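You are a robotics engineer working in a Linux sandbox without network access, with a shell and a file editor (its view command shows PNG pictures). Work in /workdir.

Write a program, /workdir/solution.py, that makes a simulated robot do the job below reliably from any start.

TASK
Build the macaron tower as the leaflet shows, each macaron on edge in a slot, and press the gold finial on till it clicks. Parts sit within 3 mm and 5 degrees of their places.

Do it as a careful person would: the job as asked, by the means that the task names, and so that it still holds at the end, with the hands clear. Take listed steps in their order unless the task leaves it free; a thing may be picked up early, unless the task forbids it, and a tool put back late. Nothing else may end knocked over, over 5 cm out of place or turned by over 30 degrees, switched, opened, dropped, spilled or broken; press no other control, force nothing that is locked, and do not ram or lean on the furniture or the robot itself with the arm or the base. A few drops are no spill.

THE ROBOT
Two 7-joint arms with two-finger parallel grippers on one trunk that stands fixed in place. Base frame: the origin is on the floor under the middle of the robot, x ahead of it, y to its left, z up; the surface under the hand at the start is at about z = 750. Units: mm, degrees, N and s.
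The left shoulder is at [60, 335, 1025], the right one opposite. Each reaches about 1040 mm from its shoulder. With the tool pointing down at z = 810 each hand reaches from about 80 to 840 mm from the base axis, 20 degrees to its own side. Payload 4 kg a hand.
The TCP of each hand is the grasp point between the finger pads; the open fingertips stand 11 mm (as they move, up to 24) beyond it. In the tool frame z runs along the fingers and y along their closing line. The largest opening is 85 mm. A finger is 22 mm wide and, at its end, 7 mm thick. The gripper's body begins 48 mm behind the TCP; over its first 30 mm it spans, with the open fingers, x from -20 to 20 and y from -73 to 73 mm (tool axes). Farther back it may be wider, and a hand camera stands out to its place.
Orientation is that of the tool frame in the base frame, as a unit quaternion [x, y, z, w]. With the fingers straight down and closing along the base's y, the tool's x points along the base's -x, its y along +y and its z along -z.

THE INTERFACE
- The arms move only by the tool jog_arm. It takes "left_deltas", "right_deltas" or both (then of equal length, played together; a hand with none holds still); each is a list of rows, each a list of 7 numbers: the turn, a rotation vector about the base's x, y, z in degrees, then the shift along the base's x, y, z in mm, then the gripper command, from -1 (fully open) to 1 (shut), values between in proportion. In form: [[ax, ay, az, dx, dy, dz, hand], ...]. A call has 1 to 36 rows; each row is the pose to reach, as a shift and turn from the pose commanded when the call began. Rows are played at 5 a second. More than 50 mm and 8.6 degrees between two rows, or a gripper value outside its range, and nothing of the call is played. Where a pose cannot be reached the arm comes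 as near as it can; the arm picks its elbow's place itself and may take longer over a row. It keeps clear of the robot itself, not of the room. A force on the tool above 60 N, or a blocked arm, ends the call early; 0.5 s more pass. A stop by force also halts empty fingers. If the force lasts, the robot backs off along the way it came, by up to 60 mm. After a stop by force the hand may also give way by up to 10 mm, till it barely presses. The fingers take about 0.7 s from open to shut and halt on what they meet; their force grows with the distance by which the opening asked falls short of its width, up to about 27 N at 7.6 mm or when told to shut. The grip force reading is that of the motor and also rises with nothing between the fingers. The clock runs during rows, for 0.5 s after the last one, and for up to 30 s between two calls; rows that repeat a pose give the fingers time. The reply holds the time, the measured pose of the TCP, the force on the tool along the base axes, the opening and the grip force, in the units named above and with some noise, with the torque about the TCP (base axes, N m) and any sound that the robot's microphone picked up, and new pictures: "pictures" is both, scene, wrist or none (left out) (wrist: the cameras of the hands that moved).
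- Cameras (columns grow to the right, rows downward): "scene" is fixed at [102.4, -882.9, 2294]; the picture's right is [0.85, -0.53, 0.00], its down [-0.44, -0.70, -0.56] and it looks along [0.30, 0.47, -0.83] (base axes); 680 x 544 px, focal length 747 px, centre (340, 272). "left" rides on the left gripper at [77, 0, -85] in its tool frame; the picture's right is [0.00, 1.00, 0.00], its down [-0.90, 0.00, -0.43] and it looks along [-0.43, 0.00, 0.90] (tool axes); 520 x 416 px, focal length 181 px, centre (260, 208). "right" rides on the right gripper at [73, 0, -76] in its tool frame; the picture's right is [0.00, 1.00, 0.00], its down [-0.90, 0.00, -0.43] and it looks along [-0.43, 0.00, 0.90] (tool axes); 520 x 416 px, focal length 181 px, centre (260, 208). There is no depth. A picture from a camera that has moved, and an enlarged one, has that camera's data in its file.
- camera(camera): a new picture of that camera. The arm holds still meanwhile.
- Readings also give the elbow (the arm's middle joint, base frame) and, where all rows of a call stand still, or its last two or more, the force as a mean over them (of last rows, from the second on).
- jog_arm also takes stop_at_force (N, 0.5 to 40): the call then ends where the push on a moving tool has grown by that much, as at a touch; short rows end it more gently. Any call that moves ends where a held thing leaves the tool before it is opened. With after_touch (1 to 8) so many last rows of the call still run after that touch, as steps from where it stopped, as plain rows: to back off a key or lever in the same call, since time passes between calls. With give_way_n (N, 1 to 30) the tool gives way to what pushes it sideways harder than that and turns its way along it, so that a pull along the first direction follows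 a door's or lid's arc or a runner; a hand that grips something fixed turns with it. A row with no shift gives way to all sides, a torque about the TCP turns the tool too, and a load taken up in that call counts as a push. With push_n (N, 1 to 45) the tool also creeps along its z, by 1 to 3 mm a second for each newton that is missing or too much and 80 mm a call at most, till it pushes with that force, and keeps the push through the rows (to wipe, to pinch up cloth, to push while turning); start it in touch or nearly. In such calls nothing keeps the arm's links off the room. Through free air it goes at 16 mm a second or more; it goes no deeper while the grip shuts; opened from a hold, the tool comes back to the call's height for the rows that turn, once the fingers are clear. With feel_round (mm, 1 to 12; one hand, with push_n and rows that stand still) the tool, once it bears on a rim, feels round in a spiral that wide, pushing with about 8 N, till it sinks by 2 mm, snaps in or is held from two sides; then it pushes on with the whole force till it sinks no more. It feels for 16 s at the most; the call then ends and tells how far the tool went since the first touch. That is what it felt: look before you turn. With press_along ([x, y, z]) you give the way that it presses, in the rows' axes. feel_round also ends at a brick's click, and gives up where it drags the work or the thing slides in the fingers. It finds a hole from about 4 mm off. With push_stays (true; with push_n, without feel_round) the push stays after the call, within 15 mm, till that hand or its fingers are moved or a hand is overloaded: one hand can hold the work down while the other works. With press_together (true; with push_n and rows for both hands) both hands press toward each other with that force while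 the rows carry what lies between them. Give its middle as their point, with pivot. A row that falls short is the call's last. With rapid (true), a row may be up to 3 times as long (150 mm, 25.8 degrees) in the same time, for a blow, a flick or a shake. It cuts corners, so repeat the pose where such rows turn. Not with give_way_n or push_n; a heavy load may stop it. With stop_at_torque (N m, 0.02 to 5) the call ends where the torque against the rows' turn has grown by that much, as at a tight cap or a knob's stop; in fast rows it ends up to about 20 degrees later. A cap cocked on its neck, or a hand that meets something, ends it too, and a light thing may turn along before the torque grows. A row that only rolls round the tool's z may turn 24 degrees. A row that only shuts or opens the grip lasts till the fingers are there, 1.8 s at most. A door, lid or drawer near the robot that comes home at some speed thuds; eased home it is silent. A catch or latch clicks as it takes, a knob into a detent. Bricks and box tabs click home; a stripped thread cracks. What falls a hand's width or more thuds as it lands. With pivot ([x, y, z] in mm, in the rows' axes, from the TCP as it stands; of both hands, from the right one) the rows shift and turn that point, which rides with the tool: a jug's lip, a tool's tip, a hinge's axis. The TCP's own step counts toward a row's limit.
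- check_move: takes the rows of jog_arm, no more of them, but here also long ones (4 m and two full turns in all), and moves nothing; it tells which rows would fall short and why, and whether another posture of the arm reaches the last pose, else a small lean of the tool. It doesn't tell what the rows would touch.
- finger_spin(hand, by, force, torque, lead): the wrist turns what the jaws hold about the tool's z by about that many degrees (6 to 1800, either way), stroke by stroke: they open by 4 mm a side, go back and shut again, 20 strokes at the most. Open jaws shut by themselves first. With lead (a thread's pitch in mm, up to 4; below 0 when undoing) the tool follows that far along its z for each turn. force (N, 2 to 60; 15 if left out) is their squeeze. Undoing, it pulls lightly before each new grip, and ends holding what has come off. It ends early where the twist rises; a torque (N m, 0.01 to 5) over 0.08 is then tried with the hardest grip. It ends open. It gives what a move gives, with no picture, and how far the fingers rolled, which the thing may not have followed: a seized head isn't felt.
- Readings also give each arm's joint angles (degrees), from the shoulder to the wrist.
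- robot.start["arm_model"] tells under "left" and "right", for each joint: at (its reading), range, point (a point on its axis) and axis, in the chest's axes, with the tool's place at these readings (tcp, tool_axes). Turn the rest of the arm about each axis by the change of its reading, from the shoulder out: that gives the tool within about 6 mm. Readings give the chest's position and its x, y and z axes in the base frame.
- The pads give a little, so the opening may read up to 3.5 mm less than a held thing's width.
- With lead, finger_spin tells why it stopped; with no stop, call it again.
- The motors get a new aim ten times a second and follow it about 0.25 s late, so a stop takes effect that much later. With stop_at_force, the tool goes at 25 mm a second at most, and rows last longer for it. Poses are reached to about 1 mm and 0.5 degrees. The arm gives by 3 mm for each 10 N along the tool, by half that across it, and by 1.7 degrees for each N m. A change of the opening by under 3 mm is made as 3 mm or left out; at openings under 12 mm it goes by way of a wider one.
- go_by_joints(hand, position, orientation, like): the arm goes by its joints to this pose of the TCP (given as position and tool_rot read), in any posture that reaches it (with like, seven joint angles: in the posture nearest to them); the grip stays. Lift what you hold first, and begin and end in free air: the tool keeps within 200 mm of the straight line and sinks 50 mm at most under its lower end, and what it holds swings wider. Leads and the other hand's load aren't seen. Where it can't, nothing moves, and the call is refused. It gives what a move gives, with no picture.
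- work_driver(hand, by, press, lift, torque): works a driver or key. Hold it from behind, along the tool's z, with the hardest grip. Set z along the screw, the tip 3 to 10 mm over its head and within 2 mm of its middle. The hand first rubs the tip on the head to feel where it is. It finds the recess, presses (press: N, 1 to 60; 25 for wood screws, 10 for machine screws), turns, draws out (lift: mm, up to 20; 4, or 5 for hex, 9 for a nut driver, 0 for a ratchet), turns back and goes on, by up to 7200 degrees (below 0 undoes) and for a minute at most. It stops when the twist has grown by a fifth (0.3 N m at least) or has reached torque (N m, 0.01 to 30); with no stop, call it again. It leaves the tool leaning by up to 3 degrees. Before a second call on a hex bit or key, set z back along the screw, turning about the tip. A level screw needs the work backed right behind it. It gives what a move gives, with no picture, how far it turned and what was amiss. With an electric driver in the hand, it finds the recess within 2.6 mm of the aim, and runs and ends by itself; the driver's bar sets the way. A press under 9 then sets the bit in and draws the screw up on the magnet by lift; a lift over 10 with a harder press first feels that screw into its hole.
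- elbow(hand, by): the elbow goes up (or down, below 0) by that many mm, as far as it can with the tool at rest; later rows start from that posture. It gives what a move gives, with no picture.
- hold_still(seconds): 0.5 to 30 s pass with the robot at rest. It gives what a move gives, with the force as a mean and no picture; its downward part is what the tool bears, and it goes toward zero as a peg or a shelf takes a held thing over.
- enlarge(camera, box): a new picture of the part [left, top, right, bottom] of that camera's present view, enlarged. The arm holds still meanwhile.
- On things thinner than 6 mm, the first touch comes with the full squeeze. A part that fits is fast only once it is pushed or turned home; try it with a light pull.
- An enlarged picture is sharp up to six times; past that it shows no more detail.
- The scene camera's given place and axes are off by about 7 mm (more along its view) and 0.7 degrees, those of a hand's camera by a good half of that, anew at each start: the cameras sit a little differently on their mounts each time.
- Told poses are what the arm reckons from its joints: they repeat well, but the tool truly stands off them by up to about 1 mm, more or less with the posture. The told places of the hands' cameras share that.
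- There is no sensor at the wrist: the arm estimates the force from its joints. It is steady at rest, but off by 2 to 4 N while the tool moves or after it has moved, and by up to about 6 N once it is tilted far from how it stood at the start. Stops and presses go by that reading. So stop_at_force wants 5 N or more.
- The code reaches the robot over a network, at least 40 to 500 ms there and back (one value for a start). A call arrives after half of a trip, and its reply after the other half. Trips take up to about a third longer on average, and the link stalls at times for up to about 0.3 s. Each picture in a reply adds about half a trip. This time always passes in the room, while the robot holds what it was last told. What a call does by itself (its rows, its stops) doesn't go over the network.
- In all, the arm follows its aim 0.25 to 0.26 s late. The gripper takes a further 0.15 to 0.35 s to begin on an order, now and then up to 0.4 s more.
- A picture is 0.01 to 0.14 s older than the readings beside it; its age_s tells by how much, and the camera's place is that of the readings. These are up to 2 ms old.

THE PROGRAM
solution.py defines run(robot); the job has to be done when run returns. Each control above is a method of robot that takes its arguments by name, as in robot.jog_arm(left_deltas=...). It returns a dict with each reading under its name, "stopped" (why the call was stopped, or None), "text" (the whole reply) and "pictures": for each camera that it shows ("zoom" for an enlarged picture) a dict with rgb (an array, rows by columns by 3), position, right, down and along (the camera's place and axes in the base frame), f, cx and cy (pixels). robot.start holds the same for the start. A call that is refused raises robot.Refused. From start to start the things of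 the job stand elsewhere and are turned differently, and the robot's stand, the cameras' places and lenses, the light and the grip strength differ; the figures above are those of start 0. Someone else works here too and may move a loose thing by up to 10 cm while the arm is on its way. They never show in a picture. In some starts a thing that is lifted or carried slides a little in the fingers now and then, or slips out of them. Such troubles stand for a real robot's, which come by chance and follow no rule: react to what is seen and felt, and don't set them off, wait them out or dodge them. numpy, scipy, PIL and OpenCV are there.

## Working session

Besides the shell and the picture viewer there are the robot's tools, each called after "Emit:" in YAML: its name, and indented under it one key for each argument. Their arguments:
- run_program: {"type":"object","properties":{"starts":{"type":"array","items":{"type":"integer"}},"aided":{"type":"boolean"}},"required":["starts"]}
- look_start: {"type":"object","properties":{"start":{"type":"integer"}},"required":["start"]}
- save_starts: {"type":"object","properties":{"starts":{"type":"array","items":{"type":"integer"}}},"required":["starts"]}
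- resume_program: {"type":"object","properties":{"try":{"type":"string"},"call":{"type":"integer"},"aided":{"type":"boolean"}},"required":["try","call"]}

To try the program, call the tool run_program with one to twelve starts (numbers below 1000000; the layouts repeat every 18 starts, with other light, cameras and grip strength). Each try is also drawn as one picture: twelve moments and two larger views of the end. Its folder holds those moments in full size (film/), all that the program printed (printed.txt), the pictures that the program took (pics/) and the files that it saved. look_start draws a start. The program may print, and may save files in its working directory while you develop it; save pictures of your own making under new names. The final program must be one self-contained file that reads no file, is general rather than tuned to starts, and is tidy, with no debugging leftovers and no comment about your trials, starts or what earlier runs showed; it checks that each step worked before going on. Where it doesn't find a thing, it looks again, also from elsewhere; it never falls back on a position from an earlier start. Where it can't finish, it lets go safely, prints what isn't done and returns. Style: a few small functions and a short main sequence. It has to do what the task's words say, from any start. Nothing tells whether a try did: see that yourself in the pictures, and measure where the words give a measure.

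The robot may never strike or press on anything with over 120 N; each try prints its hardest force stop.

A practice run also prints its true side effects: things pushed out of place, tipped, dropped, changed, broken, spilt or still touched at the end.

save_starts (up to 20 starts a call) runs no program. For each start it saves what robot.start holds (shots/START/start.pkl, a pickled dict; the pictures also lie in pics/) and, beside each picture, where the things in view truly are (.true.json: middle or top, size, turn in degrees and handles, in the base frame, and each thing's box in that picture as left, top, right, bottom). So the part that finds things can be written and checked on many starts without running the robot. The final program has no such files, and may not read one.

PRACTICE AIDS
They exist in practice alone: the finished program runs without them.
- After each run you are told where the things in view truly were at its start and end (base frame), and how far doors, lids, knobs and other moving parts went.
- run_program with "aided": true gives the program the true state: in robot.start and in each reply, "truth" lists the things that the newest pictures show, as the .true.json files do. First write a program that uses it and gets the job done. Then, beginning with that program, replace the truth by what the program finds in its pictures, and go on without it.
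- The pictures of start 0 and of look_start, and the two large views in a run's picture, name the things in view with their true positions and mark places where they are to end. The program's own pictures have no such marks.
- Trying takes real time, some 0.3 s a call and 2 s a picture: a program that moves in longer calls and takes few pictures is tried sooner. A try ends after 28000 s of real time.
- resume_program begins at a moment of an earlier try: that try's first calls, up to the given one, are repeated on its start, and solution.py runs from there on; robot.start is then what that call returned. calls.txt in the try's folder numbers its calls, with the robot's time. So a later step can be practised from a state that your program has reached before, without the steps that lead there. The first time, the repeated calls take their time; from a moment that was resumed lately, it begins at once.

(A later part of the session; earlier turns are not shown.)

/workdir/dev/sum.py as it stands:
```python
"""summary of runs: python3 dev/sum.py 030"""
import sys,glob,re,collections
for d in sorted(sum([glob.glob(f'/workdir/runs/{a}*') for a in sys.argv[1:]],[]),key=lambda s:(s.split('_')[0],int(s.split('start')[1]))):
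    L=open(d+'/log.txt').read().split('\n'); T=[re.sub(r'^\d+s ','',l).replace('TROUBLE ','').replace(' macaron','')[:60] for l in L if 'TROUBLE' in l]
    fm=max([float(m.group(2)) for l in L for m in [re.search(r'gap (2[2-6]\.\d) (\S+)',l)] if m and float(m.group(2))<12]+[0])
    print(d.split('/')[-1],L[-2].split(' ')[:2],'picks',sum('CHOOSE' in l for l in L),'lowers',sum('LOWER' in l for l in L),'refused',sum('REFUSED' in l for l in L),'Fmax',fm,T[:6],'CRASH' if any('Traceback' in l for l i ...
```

Emit:
run_program:
  starts: [60,64,66,67,68,69,70,71,72,73,74,75]
  aided: true

```text
start 60: the program ran to its end; ended at 828 s after 733 calls; force stops 0; side effects: none; picture: runs/037_start60/film.png
truly, at the start (base frame, mm): tower base middle [654.0, 44.0, 773.0], turned -91.0 degrees; tower column middle [480.0, 49.0, 776.0], turned -98.0 degrees; large tier middle [778.0, 384.0, 768.0], turned 99.0 degrees; tower column middle [386.0, -331.0, 776.0], turned -59.0 degrees; small tier middle [740.0, -155.0, 768.0], turned -94.0 degrees; purple macaron middle [480.0, 328.0, 780.0], turned -18.0 degrees; purple macaron middle [499.0, -172.0, 780.0], turned -4.0 degrees; purple macaron middle [514.0, 195.0, 780.0], turned -18.0 degrees; purple macaron middle [577.0, -119.0, 780.0], turned -4.0 degrees; purple macaron middle [444.0, 218.0, 780.0], turned -18.0 degrees; teal macaron middle [573.0, -177.0, 780.0], turned -4.0 degrees; teal macaron middle [462.0, 273.0, 780.0], turned -18.0 degrees; teal macaron middle [550.0, 305.0, 780.0], turned -18.0 degrees; teal macaron middle [495.0, -230.0, 780.0], turned -4.0 degrees; white macaron middle [503.0, -114.0, 780.0], turned -4.0 degrees; white macaron middle [532.0, 250.0, 780.0], turned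 -18.0 degrees
truly, at the end (base frame, mm): tower base middle [654.0, 44.0, 773.0], turned -91.0 degrees; large tier middle [654.0, 45.0, 842.0], turned 89.0 degrees; small tier middle [655.0, 45.0, 906.0], turned -90.0 degrees; purple macaron middle [585.0, 45.0, 784.0], turned -1.0 degrees; purple macaron middle [709.0, 3.0, 784.0], turned -37.0 degrees; teal macaron middle [602.0, 45.0, 848.0], turned -1.0 degrees; teal macaron middle [654.0, -8.0, 848.0], turned 89.0 degrees; white macaron middle [675.0, 79.0, 912.0], turned 60.0 degrees; white macaron middle [675.0, 12.0, 912.0], turned -60.0 degrees; white macaron middle [617.0, 45.0, 912.0], turned 0.0 degrees; tower finial middle [655.0, 45.0, 941.0], turned 15.0 degrees; macaron rack middle [497.0, 262.0, 763.0], turned -108.0 degrees; macaron rack middle [536.0, -175.0, 763.0], turned -94.0 degrees
The tower is built.

start 64: the program ran to its end; ended at 967 s after 771 calls; force stops 0; side effects: none; picture: runs/037_start64/film.png
truly, at the start (base frame, mm): tower base middle [722.0, 45.0, 773.0], turned -94.0 degrees; tower column middle [639.0, 414.0, 776.0], turned 11.0 degrees; large tier middle [834.0, 386.0, 768.0], turned -86.0 degrees; tower column middle [592.0, -365.0, 776.0], turned -100.0 degrees; small tier middle [850.0, -330.0, 768.0], turned -143.0 degrees; purple macaron middle [554.0, 308.0, 780.0], turned 15.0 degrees; purple macaron middle [554.0, -213.0, 780.0], turned -3.0 degrees; purple macaron middle [655.0, 215.0, 780.0], turned 15.0 degrees; purple macaron middle [630.0, -159.0, 780.0], turned -3.0 degrees; purple macaron middle [584.0, 196.0, 780.0], turned 15.0 degrees; teal macaron middle [628.0, -217.0, 780.0], turned -3.0 degrees; teal macaron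 middle [569.0, 252.0, 780.0], turned 15.0 degrees; teal macaron middle [625.0, 327.0, 780.0], turned 15.0 degrees; teal macaron middle [551.0, -271.0, 780.0], turned -3.0 degrees; white macaron middle [556.0, -155.0, 780.0], turned -3.0 degrees; white macaron middle [640.0, 271.0, 780.0], turned 15.0 degrees
truly, at the end (base frame, mm): tower base middle [722.0, 45.0, 773.0], turned -94.0 degrees; large tier middle [723.0, 46.0, 842.0], turned -93.0 degrees; tower column middle [723.0, 46.0, 874.0], turned 61.0 degrees; small tier middle [723.0, 46.0, 906.0], turned -93.0 degrees; purple macaron middle [653.0, 49.0, 784.0], turned -3.0 degrees; purple macaron middle [697.0, -21.0, 784.0], turned 68.0 degrees; purple macaron middle [775.0, 2.0, 784.0], turned -39.0 degrees; purple macaron middle [782.0, 84.0, 784.0], turned 32.0 degrees; purple macaron middle [704.0, 112.0, 784.0], turned -75.0 degrees; teal macaron middle [667.0, 50.0, 848.0], turned -3.0 degrees; teal macaron middle [725.0, 101.0, 848.0], turned -93.0 degrees; teal macaron middle [776.0, 43.0, 848.0], turned -3.0 degrees; teal macaron middle [720.0, -9.0, 848.0], turned 87.0 degrees; white macaron middle [746.0, 79.0, 912.0], turned 57.0 degrees; white macaron middle [740.0, 11.0, 912.0], turned -63.0 degrees; white macaron middle [682.0, 48.0, 912.0], turned -3.0 degrees
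The tower is built.

start 66: the program ran to its end; ended at 897 s after 760 calls; force stops 0; side effects: none; picture: runs/037_start66/film.png
truly, at the start (base frame, mm): tower base middle [662.0, -8.0, 773.0], turned 102.0 degrees; tower column middle [707.0, 394.0, 776.0], turned -32.0 degrees; large tier middle [858.0, 271.0, 768.0], turned -84.0 degrees; tower column middle [599.0, -386.0, 776.0], turned 95.0 degrees; small tier middle [853.0, -297.0, 768.0], turned -86.0 degrees; purple macaron middle [627.0, 272.0, 780.0], turned 2.0 degrees; purple macaron middle [612.0, -234.0, 780.0], turned -1.0 degrees; purple macaron middle [706.0, 160.0, 780.0], turned 2.0 degrees; purple macaron middle [687.0, -177.0, 780.0], turned -1.0 degrees; purple macaron middle [632.0, 157.0, 780.0], turned 2.0 degrees; teal macaron middle [686.0, -235.0, 780.0], turned -1.0 degrees; teal macaron middle [629.0, 215.0, 780.0], turned 2.0 degrees; teal macaron middle [701.0, 276.0, 780.0], turned 2.0 degrees; teal macaron middle [612.0, -292.0, 780.0], turned -1.0 degrees; white macaron middle [613.0, -176.0, 780.0], turned -1.0 degrees; white macaron middle [703.0, 218.0, 780.0], turned 2.0 degrees
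truly, at the end (base frame, mm): tower base middle [567.0, 20.0, 773.0], turned 106.0 degrees; large tier middle [568.0, 19.0, 842.0], turned 160.0 degrees; small tier middle [568.0, 20.0, 906.0], turned 10.0 degrees; purple macaron middle [500.0, 45.0, 784.0], turned -20.0 degrees; purple macaron middle [525.0, -35.0, 784.0], turned 53.0 degrees; purple macaron middle [606.0, -37.0, 784.0], turned -56.0 degrees; teal macaron middle [516.0, 39.0, 848.0], turned -20.0 degrees; teal macaron middle [620.0, 1.0, 848.0], turned -20.0 degrees; teal macaron middle [550.0, -33.0, 848.0], turned 70.0 degrees; white macaron middle [574.0, -18.0, 912.0], turned 100.0 degrees; white macaron middle [529.0, 34.0, 912.0], turned -20.0 degrees; white macaron middle [599.0, 47.0, 912.0], turned 40.0 degrees; tower finial middle [568.0, 20.0, 941.0], turned -63.0 degrees; macaron rack middle [649.0, -235.0, 763.0], turned -91.0 degrees
The tower is built.

start 67: the program ran to its end; ended at 909 s after 730 calls; force stops 0; side effects: none; picture: runs/037_start67/film.png
truly, at the start (base frame, mm): tower base middle [723.0, 44.0, 773.0], turned -94.0 degrees; tower column middle [742.0, 446.0, 776.0], turned -145.0 degrees; large tier middle [769.0, 264.0, 768.0], turned -73.0 degrees; tower column middle [456.0, -285.0, 776.0], turned -122.0 degrees; small tier middle [800.0, -151.0, 768.0], turned 173.0 degrees; purple macaron middle [498.0, 237.0, 780.0], turned -5.0 degrees; purple macaron middle [604.0, -193.0, 780.0], turned 3.0 degrees; purple macaron middle [562.0, 115.0, 780.0], turned -5.0 degrees; purple macaron middle [675.0, -132.0, 780.0], turned 3.0 degrees; purple macaron middle [489.0, 121.0, 780.0], turned -5.0 degrees; teal macaron middle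 [678.0, -190.0, 780.0], turned 3.0 degrees; teal macaron middle [494.0, 179.0, 780.0], turned -5.0 degrees; teal macaron middle [572.0, 230.0, 780.0], turned -5.0 degrees; teal macaron middle [607.0, -251.0, 780.0], turned 3.0 degrees; white macaron middle [601.0, -136.0, 780.0], turned 3.0 degrees; white macaron middle [567.0, 173.0, 780.0], turned -5.0 degrees
truly, at the end (base frame, mm): tower base middle [723.0, 44.0, 773.0], turned -94.0 degrees; large tier middle [724.0, 45.0, 842.0], turned -93.0 degrees; small tier middle [725.0, 44.0, 906.0], turned 146.0 degrees; purple macaron middle [706.0, 111.0, 784.0], turned -76.0 degrees; purple macaron middle [784.0, 81.0, 784.0], turned 32.0 degrees; purple macaron middle [655.0, 49.0, 784.0], turned -4.0 degrees; purple macaron middle [698.0, -20.0, 784.0], turned 68.0 degrees; purple macaron middle [776.0, 0.0, 784.0], turned -39.0 degrees; teal macaron middle [669.0, 48.0, 848.0], turned -3.0 degrees; teal macaron middle [727.0, 100.0, 848.0], turned -93.0 degrees; teal macaron middle [780.0, 42.0, 848.0], turned -4.0 degrees; teal macaron middle [721.0, -11.0, 848.0], turned 87.0 degrees; white macaron middle [684.0, 47.0, 912.0], turned -3.0 degrees; white macaron middle [742.0, 9.0, 912.0], turned -64.0 degrees; white macaron middle [748.0, 77.0, 912.0], turned 56.0 degrees; tower finial middle [725.0, 44.0, 941.0], turned 69.0 degrees
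The tower is built.

start 68: the program ran to its end; ended at 859 s after 755 calls; force stops 0; side effects: none; picture: runs/037_start68/film.png
truly, at the start (base frame, mm): tower base middle [689.0, 98.0, 773.0], turned -92.0 degrees; tower column middle [466.0, 397.0, 776.0], turned -176.0 degrees; large tier middle [795.0, 369.0, 768.0], turned -93.0 degrees; tower column middle [809.0, -107.0, 776.0], turned 68.0 degrees; small tier middle [859.0, -227.0, 768.0], turned 166.0 degrees; purple macaron middle [550.0, 361.0, 780.0], turned 0.0 degrees; purple macaron middle [545.0, -119.0, 780.0], turned -33.0 degrees; purple macaron middle [623.0, 244.0, 780.0], turned 0.0 degrees; purple macaron middle [639.0, -111.0, 780.0], turned -33.0 degrees; purple macaron middle [549.0, 245.0, 780.0], turned 0.0 degrees; teal macaron middle [607.0, -159.0, 780.0], turned -33.0 degrees; teal macaron middle [549.0, 303.0, 780.0], turned 0.0 degrees; teal macaron middle [624.0, 360.0, 780.0], turned 0.0 degrees; teal macaron middle [513.0, -167.0, 780.0], turned -33.0 degrees; white macaron middle [577.0, -70.0, 780.0], turned -33.0 degrees; white macaron middle [623.0, 302.0, 780.0], turned 0.0 degrees
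truly, at the end (base frame, mm): tower base middle [689.0, 98.0, 773.0], turned -92.0 degrees; large tier middle [689.0, 99.0, 842.0], turned -92.0 degrees; small tier middle [690.0, 99.0, 906.0], turned 150.0 degrees; purple macaron middle [620.0, 100.0, 784.0], turned -1.0 degrees; purple macaron middle [665.0, 31.0, 784.0], turned 70.0 degrees; purple macaron middle [743.0, 57.0, 784.0], turned -38.0 degrees; teal macaron middle [687.0, 44.0, 848.0], turned 88.0 degrees; teal macaron middle [634.0, 101.0, 848.0], turned -2.0 degrees; white macaron middle [651.0, 99.0, 912.0], turned 0.0 degrees; white macaron middle [710.0, 63.0, 912.0], turned -60.0 degrees; white macaron middle [710.0, 134.0, 912.0], turned 59.0 degrees; tower finial middle [690.0, 99.0, 941.0], turned -94.0 degrees; macaron rack middle [586.0, 302.0, 763.0], turned -90.0 degrees; macaron rack middle [576.0, -139.0, 763.0], turned -123.0 degrees
The tower is built.

start 69: the program ran to its end; ended at 925 s after 732 calls; force stops 0; side effects: none; picture: runs/037_start69/film.png
truly, at the start (base frame, mm): tower base middle [604.0, -4.0, 773.0], turned -89.0 degrees; tower column middle [627.0, 381.0, 776.0], turned 87.0 degrees; large tier middle [779.0, 303.0, 768.0], turned -4.0 degrees; tower column middle [679.0, -404.0, 776.0], turned 68.0 degrees; small tier middle [823.0, -389.0, 768.0], turned -87.0 degrees; purple macaron middle [518.0, 301.0, 780.0], turned -11.0 degrees; purple macaron middle [495.0, -233.0, 780.0], turned -4.0 degrees; purple macaron middle [569.0, 173.0, 780.0], turned -11.0 degrees; purple macaron middle [573.0, -181.0, 780.0], turned -4.0 degrees; purple macaron middle [497.0, 187.0, 780.0], turned -11.0 degrees; teal macaron middle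 [569.0, -239.0, 780.0], turned -4.0 degrees; teal macaron middle [507.0, 244.0, 780.0], turned -11.0 degrees; teal macaron middle [591.0, 287.0, 780.0], turned -11.0 degrees; teal macaron middle [491.0, -291.0, 780.0], turned -4.0 degrees; white macaron middle [499.0, -175.0, 780.0], turned -4.0 degrees; white macaron middle [580.0, 230.0, 780.0], turned -11.0 degrees
truly, at the end (base frame, mm): tower base middle [604.0, -4.0, 773.0], turned -89.0 degrees; tower column middle [605.0, -4.0, 874.0], turned 28.0 degrees; large tier middle [605.0, -4.0, 842.0], turned -90.0 degrees; tower column middle [604.0, -4.0, 810.0], turned 119.0 degrees; small tier middle [605.0, -4.0, 906.0], turned -89.0 degrees; purple macaron middle [582.0, 63.0, 784.0], turned -72.0 degrees; purple macaron middle [662.0, 38.0, 784.0], turned 37.0 degrees; purple macaron middle [533.0, -4.0, 784.0], turned 0.0 degrees; purple macaron middle [583.0, -71.0, 784.0], turned 73.0 degrees; purple macaron middle [662.0, -45.0, 784.0], turned -37.0 degrees; teal macaron middle [605.0, -58.0, 848.0], turned 90.0 degrees; teal macaron middle [605.0, 49.0, 848.0], turned -90.0 degrees; teal macaron middle [550.0, -4.0, 848.0], turned -1.0 degrees; teal macaron middle [660.0, -4.0, 848.0], turned 0.0 degrees; white macaron middle [624.0, 30.0, 912.0], turned 61.0 degrees; white macaron middle [627.0, -40.0, 912.0], turned -59.0 degrees
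The tower is built.

start 70: the program ran to its end; ended at 886 s after 729 calls; force stops 0; side effects: none; picture: runs/037_start70/film.png
truly, at the start (base frame, mm): tower base middle [634.0, 98.0, 773.0], turned -179.0 degrees; tower column middle [549.0, 517.0, 776.0], turned -121.0 degrees; large tier middle [796.0, 486.0, 768.0], turned 113.0 degrees; tower column middle [554.0, -343.0, 776.0], turned -42.0 degrees; small tier middle [787.0, -286.0, 768.0], turned -176.0 degrees; purple macaron middle [504.0, 390.0, 780.0], turned 2.0 degrees; purple macaron middle [577.0, -154.0, 780.0], turned -12.0 degrees; purple macaron middle [583.0, 277.0, 780.0], turned 2.0 degrees; purple macaron middle [661.0, -113.0, 780.0], turned -12.0 degrees; purple macaron middle [509.0, 274.0, 780.0], turned 2.0 degrees; teal macaron middle [649.0, -169.0, 780.0], turned -12.0 degrees; teal macaron middle [507.0, 332.0, 780.0], turned 2.0 degrees; teal macaron middle [578.0, 393.0, 780.0], turned 2.0 degrees; teal macaron middle [565.0, -211.0, 780.0], turned -12.0 degrees; white macaron middle [588.0, -98.0, 780.0], turned -12.0 degrees; white macaron middle [581.0, 335.0, 780.0], turned 2.0 degrees
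truly, at the end (base frame, mm): tower base middle [558.0, 141.0, 773.0], turned -179.0 degrees; large tier middle [558.0, 140.0, 842.0], turned -17.0 degrees; small tier middle [559.0, 140.0, 906.0], turned -107.0 degrees; purple macaron middle [625.0, 163.0, 784.0], turned 19.0 degrees; purple macaron middle [519.0, 84.0, 784.0], turned 55.0 degrees; purple macaron middle [601.0, 85.0, 784.0], turned -53.0 degrees; purple macaron middle [557.0, 209.0, 784.0], turned 91.0 degrees; purple macaron middle [490.0, 162.0, 784.0], turned -17.0 degrees; teal macaron middle [574.0, 191.0, 848.0], turned 74.0 degrees; teal macaron middle [505.0, 156.0, 848.0], turned -16.0 degrees; teal macaron middle [611.0, 125.0, 848.0], turned -16.0 degrees; teal macaron middle [544.0, 89.0, 848.0], turned 74.0 degrees; white macaron middle [570.0, 100.0, 912.0], turned 103.0 degrees; white macaron middle [521.0, 151.0, 912.0], turned -16.0 degrees; white macaron middle [589.0, 167.0, 912.0], turned 44.0 degrees; tower finial middle [559.0, 140.0, 941.0], turned 84.0 degrees
The tower is built.

start 71: the program ran to its end; ended at 1072 s after 732 calls; force stops 0; side effects: none; picture: runs/037_start71/film.png
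truly, at the start (base frame, mm): tower base middle [620.0, -69.0, 773.0], turned -97.0 degrees; tower column middle [611.0, 333.0, 776.0], turned -94.0 degrees; large tier middle [747.0, 226.0, 768.0], turned -92.0 degrees; tower column middle [515.0, -443.0, 776.0], turned 3.0 degrees; small tier middle [777.0, -396.0, 768.0], turned -124.0 degrees; purple macaron middle [470.0, 195.0, 780.0], turned 28.0 degrees; purple macaron middle [487.0, -299.0, 780.0], turned -1.0 degrees; purple macaron middle [590.0, 127.0, 780.0], turned 28.0 degrees; purple macaron middle [561.0, -242.0, 780.0], turned -1.0 degrees; purple macaron middle [524.0, 93.0, 780.0], turned 28.0 degrees; teal macaron middle [561.0, -300.0, 780.0], turned -1.0 degrees; teal macaron middle [497.0, 144.0, 780.0], turned 28.0 degrees; teal macaron middle [535.0, 230.0, 780.0], turned 28.0 degrees; teal macaron middle [486.0, -357.0, 780.0], turned -1.0 degrees; white macaron middle [487.0, -241.0, 780.0], turned -1.0 degrees; white macaron middle [562.0, 179.0, 780.0], turned 28.0 degrees
truly, at the end (base frame, mm): tower base middle [620.0, -69.0, 773.0], turned -97.0 degrees; large tier middle [621.0, -70.0, 842.0], turned -96.0 degrees; small tier middle [621.0, -70.0, 906.0], turned -95.0 degrees; purple macaron middle [550.0, -60.0, 784.0], turned -7.0 degrees; purple macaron middle [671.0, -117.0, 784.0], turned -43.0 degrees; purple macaron middle [606.0, -2.0, 784.0], turned -79.0 degrees; purple macaron middle [591.0, -133.0, 784.0], turned 66.0 degrees; purple macaron middle [682.0, -34.0, 784.0], turned 29.0 degrees; teal macaron middle [614.0, -125.0, 848.0], turned 84.0 degrees; teal macaron middle [625.0, -17.0, 848.0], turned -96.0 degrees; teal macaron middle [568.0, -64.0, 848.0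], turned -6.0 degrees; white macaron middle [645.0, -36.0, 912.0], turned 55.0 degrees; white macaron middle [637.0, -105.0, 912.0], turned -65.0 degrees; white macaron middle [582.0, -66.0, 912.0], turned -4.0 degrees; tower finial middle [621.0, -70.0, 941.0], turned 125.0 degrees; macaron rack middle [524.0, -300.0, 763.0], turned -91.0 degrees
The tower is built.

start 72: the program ran to its end; ended at 1208 s after 792 calls; force stops 0; side effects: none; picture: runs/037_start72/film.png
truly, at the start (base frame, mm): tower base middle [640.0, -13.0, 773.0], turned -80.0 degrees; tower column middle [435.0, 233.0, 776.0], turned -133.0 degrees; large tier middle [768.0, 252.0, 768.0], turned -90.0 degrees; tower column middle [521.0, -397.0, 776.0], turned -154.0 degrees; small tier middle [753.0, -338.0, 768.0], turned -76.0 degrees; purple macaron middle [559.0, 274.0, 780.0], turned 3.0 degrees; purple macaron middle [483.0, -258.0, 780.0], turned 11.0 degrees; purple macaron middle [639.0, 162.0, 780.0], turned 3.0 degrees; purple macaron middle [545.0, -187.0, 780.0], turned 11.0 degrees; purple macaron middle [565.0, 159.0, 780.0], turned 3.0 degrees; teal macaron middle [556.0, -244.0, 780.0], turned 11.0 degrees; teal macaron middle [562.0, 216.0, 780.0], turned 3.0 degrees; teal macaron middle [633.0, 278.0, 780.0], turned 3.0 degrees; teal macaron middle [494.0, -315.0, 780.0], turned 11.0 degrees; white macaron middle [473.0, -201.0, 780.0], turned 11.0 degrees; white macaron middle [636.0, 220.0, 780.0], turned 3.0 degrees
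truly, at the end (base frame, mm): tower base middle [640.0, -13.0, 773.0], turned -80.0 degrees; large tier middle [640.0, -14.0, 842.0], turned -81.0 degrees; small tier middle [641.0, -14.0, 906.0], turned -81.0 degrees; purple macaron middle [571.0, -25.0, 784.0], turned 11.0 degrees; purple macaron middle [701.0, -44.0, 784.0], turned -26.0 degrees; purple macaron middle [629.0, -83.0, 784.0], turned 81.0 degrees; teal macaron middle [632.0, 38.0, 848.0], turned -81.0 degrees; teal macaron middle [587.0, -23.0, 848.0], turned 10.0 degrees; teal macaron middle [648.0, -66.0, 848.0], turned 99.0 degrees; white macaron middle [655.0, 25.0, 912.0], turned 69.0 degrees; white macaron middle [665.0, -45.0, 912.0], turned -51.0 degrees; white macaron middle [602.0, -20.0, 912.0], turned 9.0 degrees; tower finial middle [641.0, -14.0, 941.0], turned -122.0 degrees; macaron rack middle [520.0, -251.0, 763.0], turned -79.0 degrees; macaron rack middle [599.0, 217.0, 763.0], turned -87.0 degrees
The tower is built.

start 73: the program ran to its end; ended at 863 s after 701 calls; force stops 0; side effects: none; picture: runs/037_start73/film.png
truly, at the start (base frame, mm): tower base middle [510.0, -61.0, 773.0], turned -98.0 degrees; tower column middle [471.0, 127.0, 776.0], turned -66.0 degrees; large tier middle [834.0, 288.0, 768.0], turned 123.0 degrees; tower column middle [409.0, -442.0, 776.0], turned 105.0 degrees; small tier middle [745.0, -240.0, 768.0], turned 100.0 degrees; purple macaron middle [551.0, 210.0, 780.0], turned 9.0 degrees; purple macaron middle [481.0, -307.0, 780.0], turned 20.0 degrees; purple macaron middle [641.0, 107.0, 780.0], turned 9.0 degrees; purple macaron middle [531.0, -227.0, 780.0], turned 20.0 degrees; purple macaron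 middle [568.0, 96.0, 780.0], turned 9.0 degrees; teal macaron middle [550.0, -281.0, 780.0], turned 20.0 degrees; teal macaron middle [560.0, 153.0, 780.0], turned 9.0 degrees; teal macaron middle [624.0, 221.0, 780.0], turned 9.0 degrees; teal macaron middle [501.0, -361.0, 780.0], turned 20.0 degrees; white macaron middle [461.0, -252.0, 780.0], turned 20.0 degrees; white macaron middle [633.0, 164.0, 780.0], turned 9.0 degrees
truly, at the end (base frame, mm): tower base middle [510.0, -61.0, 773.0], turned -98.0 degrees; large tier middle [511.0, -60.0, 842.0], turned -8.0 degrees; small tier middle [511.0, -60.0, 906.0], turned 143.0 degrees; purple macaron middle [561.0, -108.0, 784.0], turned -44.0 degrees; purple macaron middle [439.0, -52.0, 784.0], turned -8.0 degrees; purple macaron middle [479.0, -125.0, 784.0], turned 65.0 degrees; teal macaron middle [565.0, -68.0, 848.0], turned -8.0 degrees; teal macaron middle [456.0, -52.0, 848.0], turned -8.0 degrees; teal macaron middle [503.0, -115.0, 848.0], turned 82.0 degrees; white macaron middle [470.0, -55.0, 912.0], turned -7.0 degrees; white macaron middle [526.0, -98.0, 912.0], turned -66.0 degrees; white macaron middle [536.0, -27.0, 912.0], turned 53.0 degrees; tower finial middle [511.0, -60.0, 941.0], turned -72.0 degrees; macaron rack middle [516.0, -294.0, 763.0], turned -70.0 degrees; macaron rack middle [596.0, 157.0, 763.0], turned -81.0 degrees
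The tower is built.

start 74: the program ran to its end; ended at 1439 s after 1265 calls; force stops 0; side effects: none; picture: runs/037_start74/film.png
truly, at the start (base frame, mm): tower base middle [690.0, 49.0, 773.0], turned -176.0 degrees; tower column middle [523.0, 388.0, 776.0], turned 75.0 degrees; large tier middle [833.0, 389.0, 768.0], turned 18.0 degrees; tower column middle [402.0, -264.0, 776.0], turned -7.0 degrees; small tier middle [854.0, -261.0, 768.0], turned 154.0 degrees; purple macaron middle [553.0, 318.0, 780.0], turned 0.0 degrees; purple macaron middle [557.0, -190.0, 780.0], turned -33.0 degrees; purple macaron middle [627.0, 202.0, 780.0], turned 0.0 degrees; purple macaron middle [650.0, -181.0, 780.0], turned -33.0 degrees; purple macaron middle [553.0, 202.0, 780.0], turned 0.0 degrees; teal macaron middle [619.0, -229.0, 780.0], turned -33.0 degrees; teal macaron middle [553.0, 260.0, 780.0], turned 0.0 degrees; teal macaron middle [627.0, 318.0, 780.0], turned 0.0 degrees; teal macaron middle [525.0, -238.0, 780.0], turned -33.0 degrees; white macaron middle [588.0, -141.0, 780.0], turned -33.0 degrees; white macaron middle [627.0, 260.0, 780.0], turned 0.0 degrees
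truly, at the end (base frame, mm): tower base middle [690.0, 49.0, 773.0], turned -176.0 degrees; large tier middle [690.0, 48.0, 842.0], turned -17.0 degrees; tower column middle [690.0, 48.0, 875.0], turned -104.0 degrees; small tier middle [816.0, -328.0, 768.0], turned 151.0 degrees; purple macaron middle [623.0, 66.0, 784.0], turned -15.0 degrees; purple macaron middle [654.0, -10.0, 784.0], turned 57.0 degrees; purple macaron middle [735.0, -4.0, 784.0], turned -50.0 degrees; purple macaron middle [686.0, 117.0, 784.0], turned -86.0 degrees; teal macaron middle [705.0, 102.0, 848.0], turned 73.0 degrees; teal macaron middle [639.0, 64.0, 848.0], turned -17.0 degrees; teal macaron middle [698.0, 80.0, 882.0], turned -100.0 degrees; teal macaron middle [674.0, -4.0, 848.0], turned 73.0 degrees; white macaron middle [588.0, -141.0, 780.0], turned -33.0 degrees; white macaron middle [627.0, 260.0, 780.0], turned 0.0 degrees; white macaron middle [588.0, -279.0, 780.0], turned -33.0 degrees; tower finial middle [527.0, -3.0, 765.0], turned -43.0 degrees
Stopped: no teal macaron is in sight and within re

start 75: the program ran to its end; ended at 1081 s after 939 calls; force stops 0; side effects: none; picture: runs/037_start75/film.png
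truly, at the start (base frame, mm): tower base middle [625.0, -61.0, 773.0], turned 93.0 degrees; tower column middle [508.0, 101.0, 776.0], turned 44.0 degrees; large tier middle [876.0, 292.0, 768.0], turned -11.0 degrees; tower column middle [502.0, -448.0, 776.0], turned -142.0 degrees; small tier middle [684.0, -271.0, 768.0], turned 75.0 degrees; purple macaron middle [598.0, 213.0, 780.0], turned -3.0 degrees; purple macaron middle [456.0, -290.0, 780.0], turned 4.0 degrees; purple macaron middle [667.0, 93.0, 780.0], turned -3.0 degrees; purple macaron middle [526.0, -227.0, 780.0], turned 4.0 degrees; purple macaron middle [593.0, 97.0, 780.0], turned -3.0 degrees; teal macaron middle [530.0, -285.0, 780.0], turned 4.0 degrees; teal macaron middle [595.0, 155.0, 780.0], turned -3.0 degrees; teal macaron middle [672.0, 209.0, 780.0], turned -3.0 degrees; teal macaron middle [461.0, -348.0, 780.0], turned 4.0 degrees; white macaron middle [452.0, -232.0, 780.0], turned 4.0 degrees; white macaron middle [669.0, 151.0, 780.0], turned -3.0 degrees
truly, at the end (base frame, mm): tower base middle [625.0, -61.0, 773.0], turned 93.0 degrees; large tier middle [625.0, -61.0, 842.0], turned -122.0 degrees; small tier middle [626.0, -61.0, 906.0], turned 117.0 degrees; purple macaron middle [566.0, -23.0, 784.0], turned -33.0 degrees; purple macaron middle [572.0, -105.0, 784.0], turned 40.0 degrees; purple macaron middle [642.0, 5.0, 784.0], turned -105.0 degrees; purple macaron middle [696.0, -57.0, 784.0], turned 4.0 degrees; purple macaron middle [650.0, -125.0, 784.0], turned -69.0 degrees; teal macaron middle [597.0, -107.0, 848.0], turned 58.0 degrees; teal macaron middle [580.0, -33.0, 848.0], turned -32.0 degrees; teal macaron middle [654.0, -17.0, 848.0],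 turned 58.0 degrees; white macaron middle [661.0, -43.0, 912.0], turned 27.0 degrees; white macaron middle [594.0, -40.0, 912.0], turned -33.0 degrees; white macaron middle [625.0, -99.0, 912.0], turned 87.0 degrees; tower finial middle [626.0, -61.0, 941.0], turned 88.0 degrees; macaron rack middle [493.0, -288.0, 763.0], turned -86.0 degrees
The tower is built.
```

```bash
cd /workdir; python3 dev/sum.py 037 | cut -c1-220 | head -60; python3 dev/slides.py 037 | cut -c1-200 | head -30
```

```text
037_start60 ['828s', '#733'] picks 18 lowers 37 refused 0 Fmax 3.4 [] 
037_start64 ['967s', '#771'] picks 19 lowers 38 refused 0 Fmax 3.5 ['#704 the finial is not where it was'] 
037_start66 ['897s', '#760'] picks 18 lowers 37 refused 0 Fmax 3.8 ['#34 the base is no longer where it was'] 
037_start67 ['909s', '#730'] picks 18 lowers 37 refused 0 Fmax 3.6 [] 
037_start68 ['859s', '#755'] picks 19 lowers 39 refused 0 Fmax 3.2 [] 
037_start69 ['925s', '#732'] picks 19 lowers 37 refused 3 Fmax 3.0 [] 
037_start70 ['886s', '#729'] picks 17 lowers 35 refused 0 Fmax 3.5 ['#34 the base is no longer where it was'] 
037_start71 ['1071s', '#732'] picks 18 lowers 37 refused 0 Fmax 3.2 [] 
037_start72 ['1208s', '#792'] picks 19 lowers 38 refused 0 Fmax 3.3 ['#342 the large tier slipped out of the fingers'] 
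037_start73 ['862s', '#701'] picks 17 lowers 35 refused 0 Fmax 3.3 [] 
037_start74 ['1439s', '#1265'] picks 19 lowers 30 refused 0 Fmax 3.5 ['#536 the fingers missed the small tier', '#544 the tower is not where it was', '#622 the small tier is not where it was', '#800 the teal slipped out 
037_start75 ['1081s', '#939'] picks 21 lowers 50 refused 0 Fmax 3.7 ['#592 the column slipped out of the fingers', '#684 the fingers missed the small tier'] 
037_start64 #535 colu 0.87 [1,0,3,0,-1,0] p595
037_start66 #380 larg 0.95 [-1,0,4,-1,-1,0] p405
037_start68 #347 larg 0.78 [0,0,4,0,-1,0] p544
037_start72 #342 SLIP large jog z847 p46 t3 dep10.0
037_start74 #724 teal 0.82 [-2,0,4,0,-1,0] p45 | #764 teal 0.82 [-2,0,3,0,-1,0] p45 | #800 SLIP teal jog z919 p45 t8 dep-0.9
037_start75 #592 SLIP column jog z835 p45 t4 dep10.0
```

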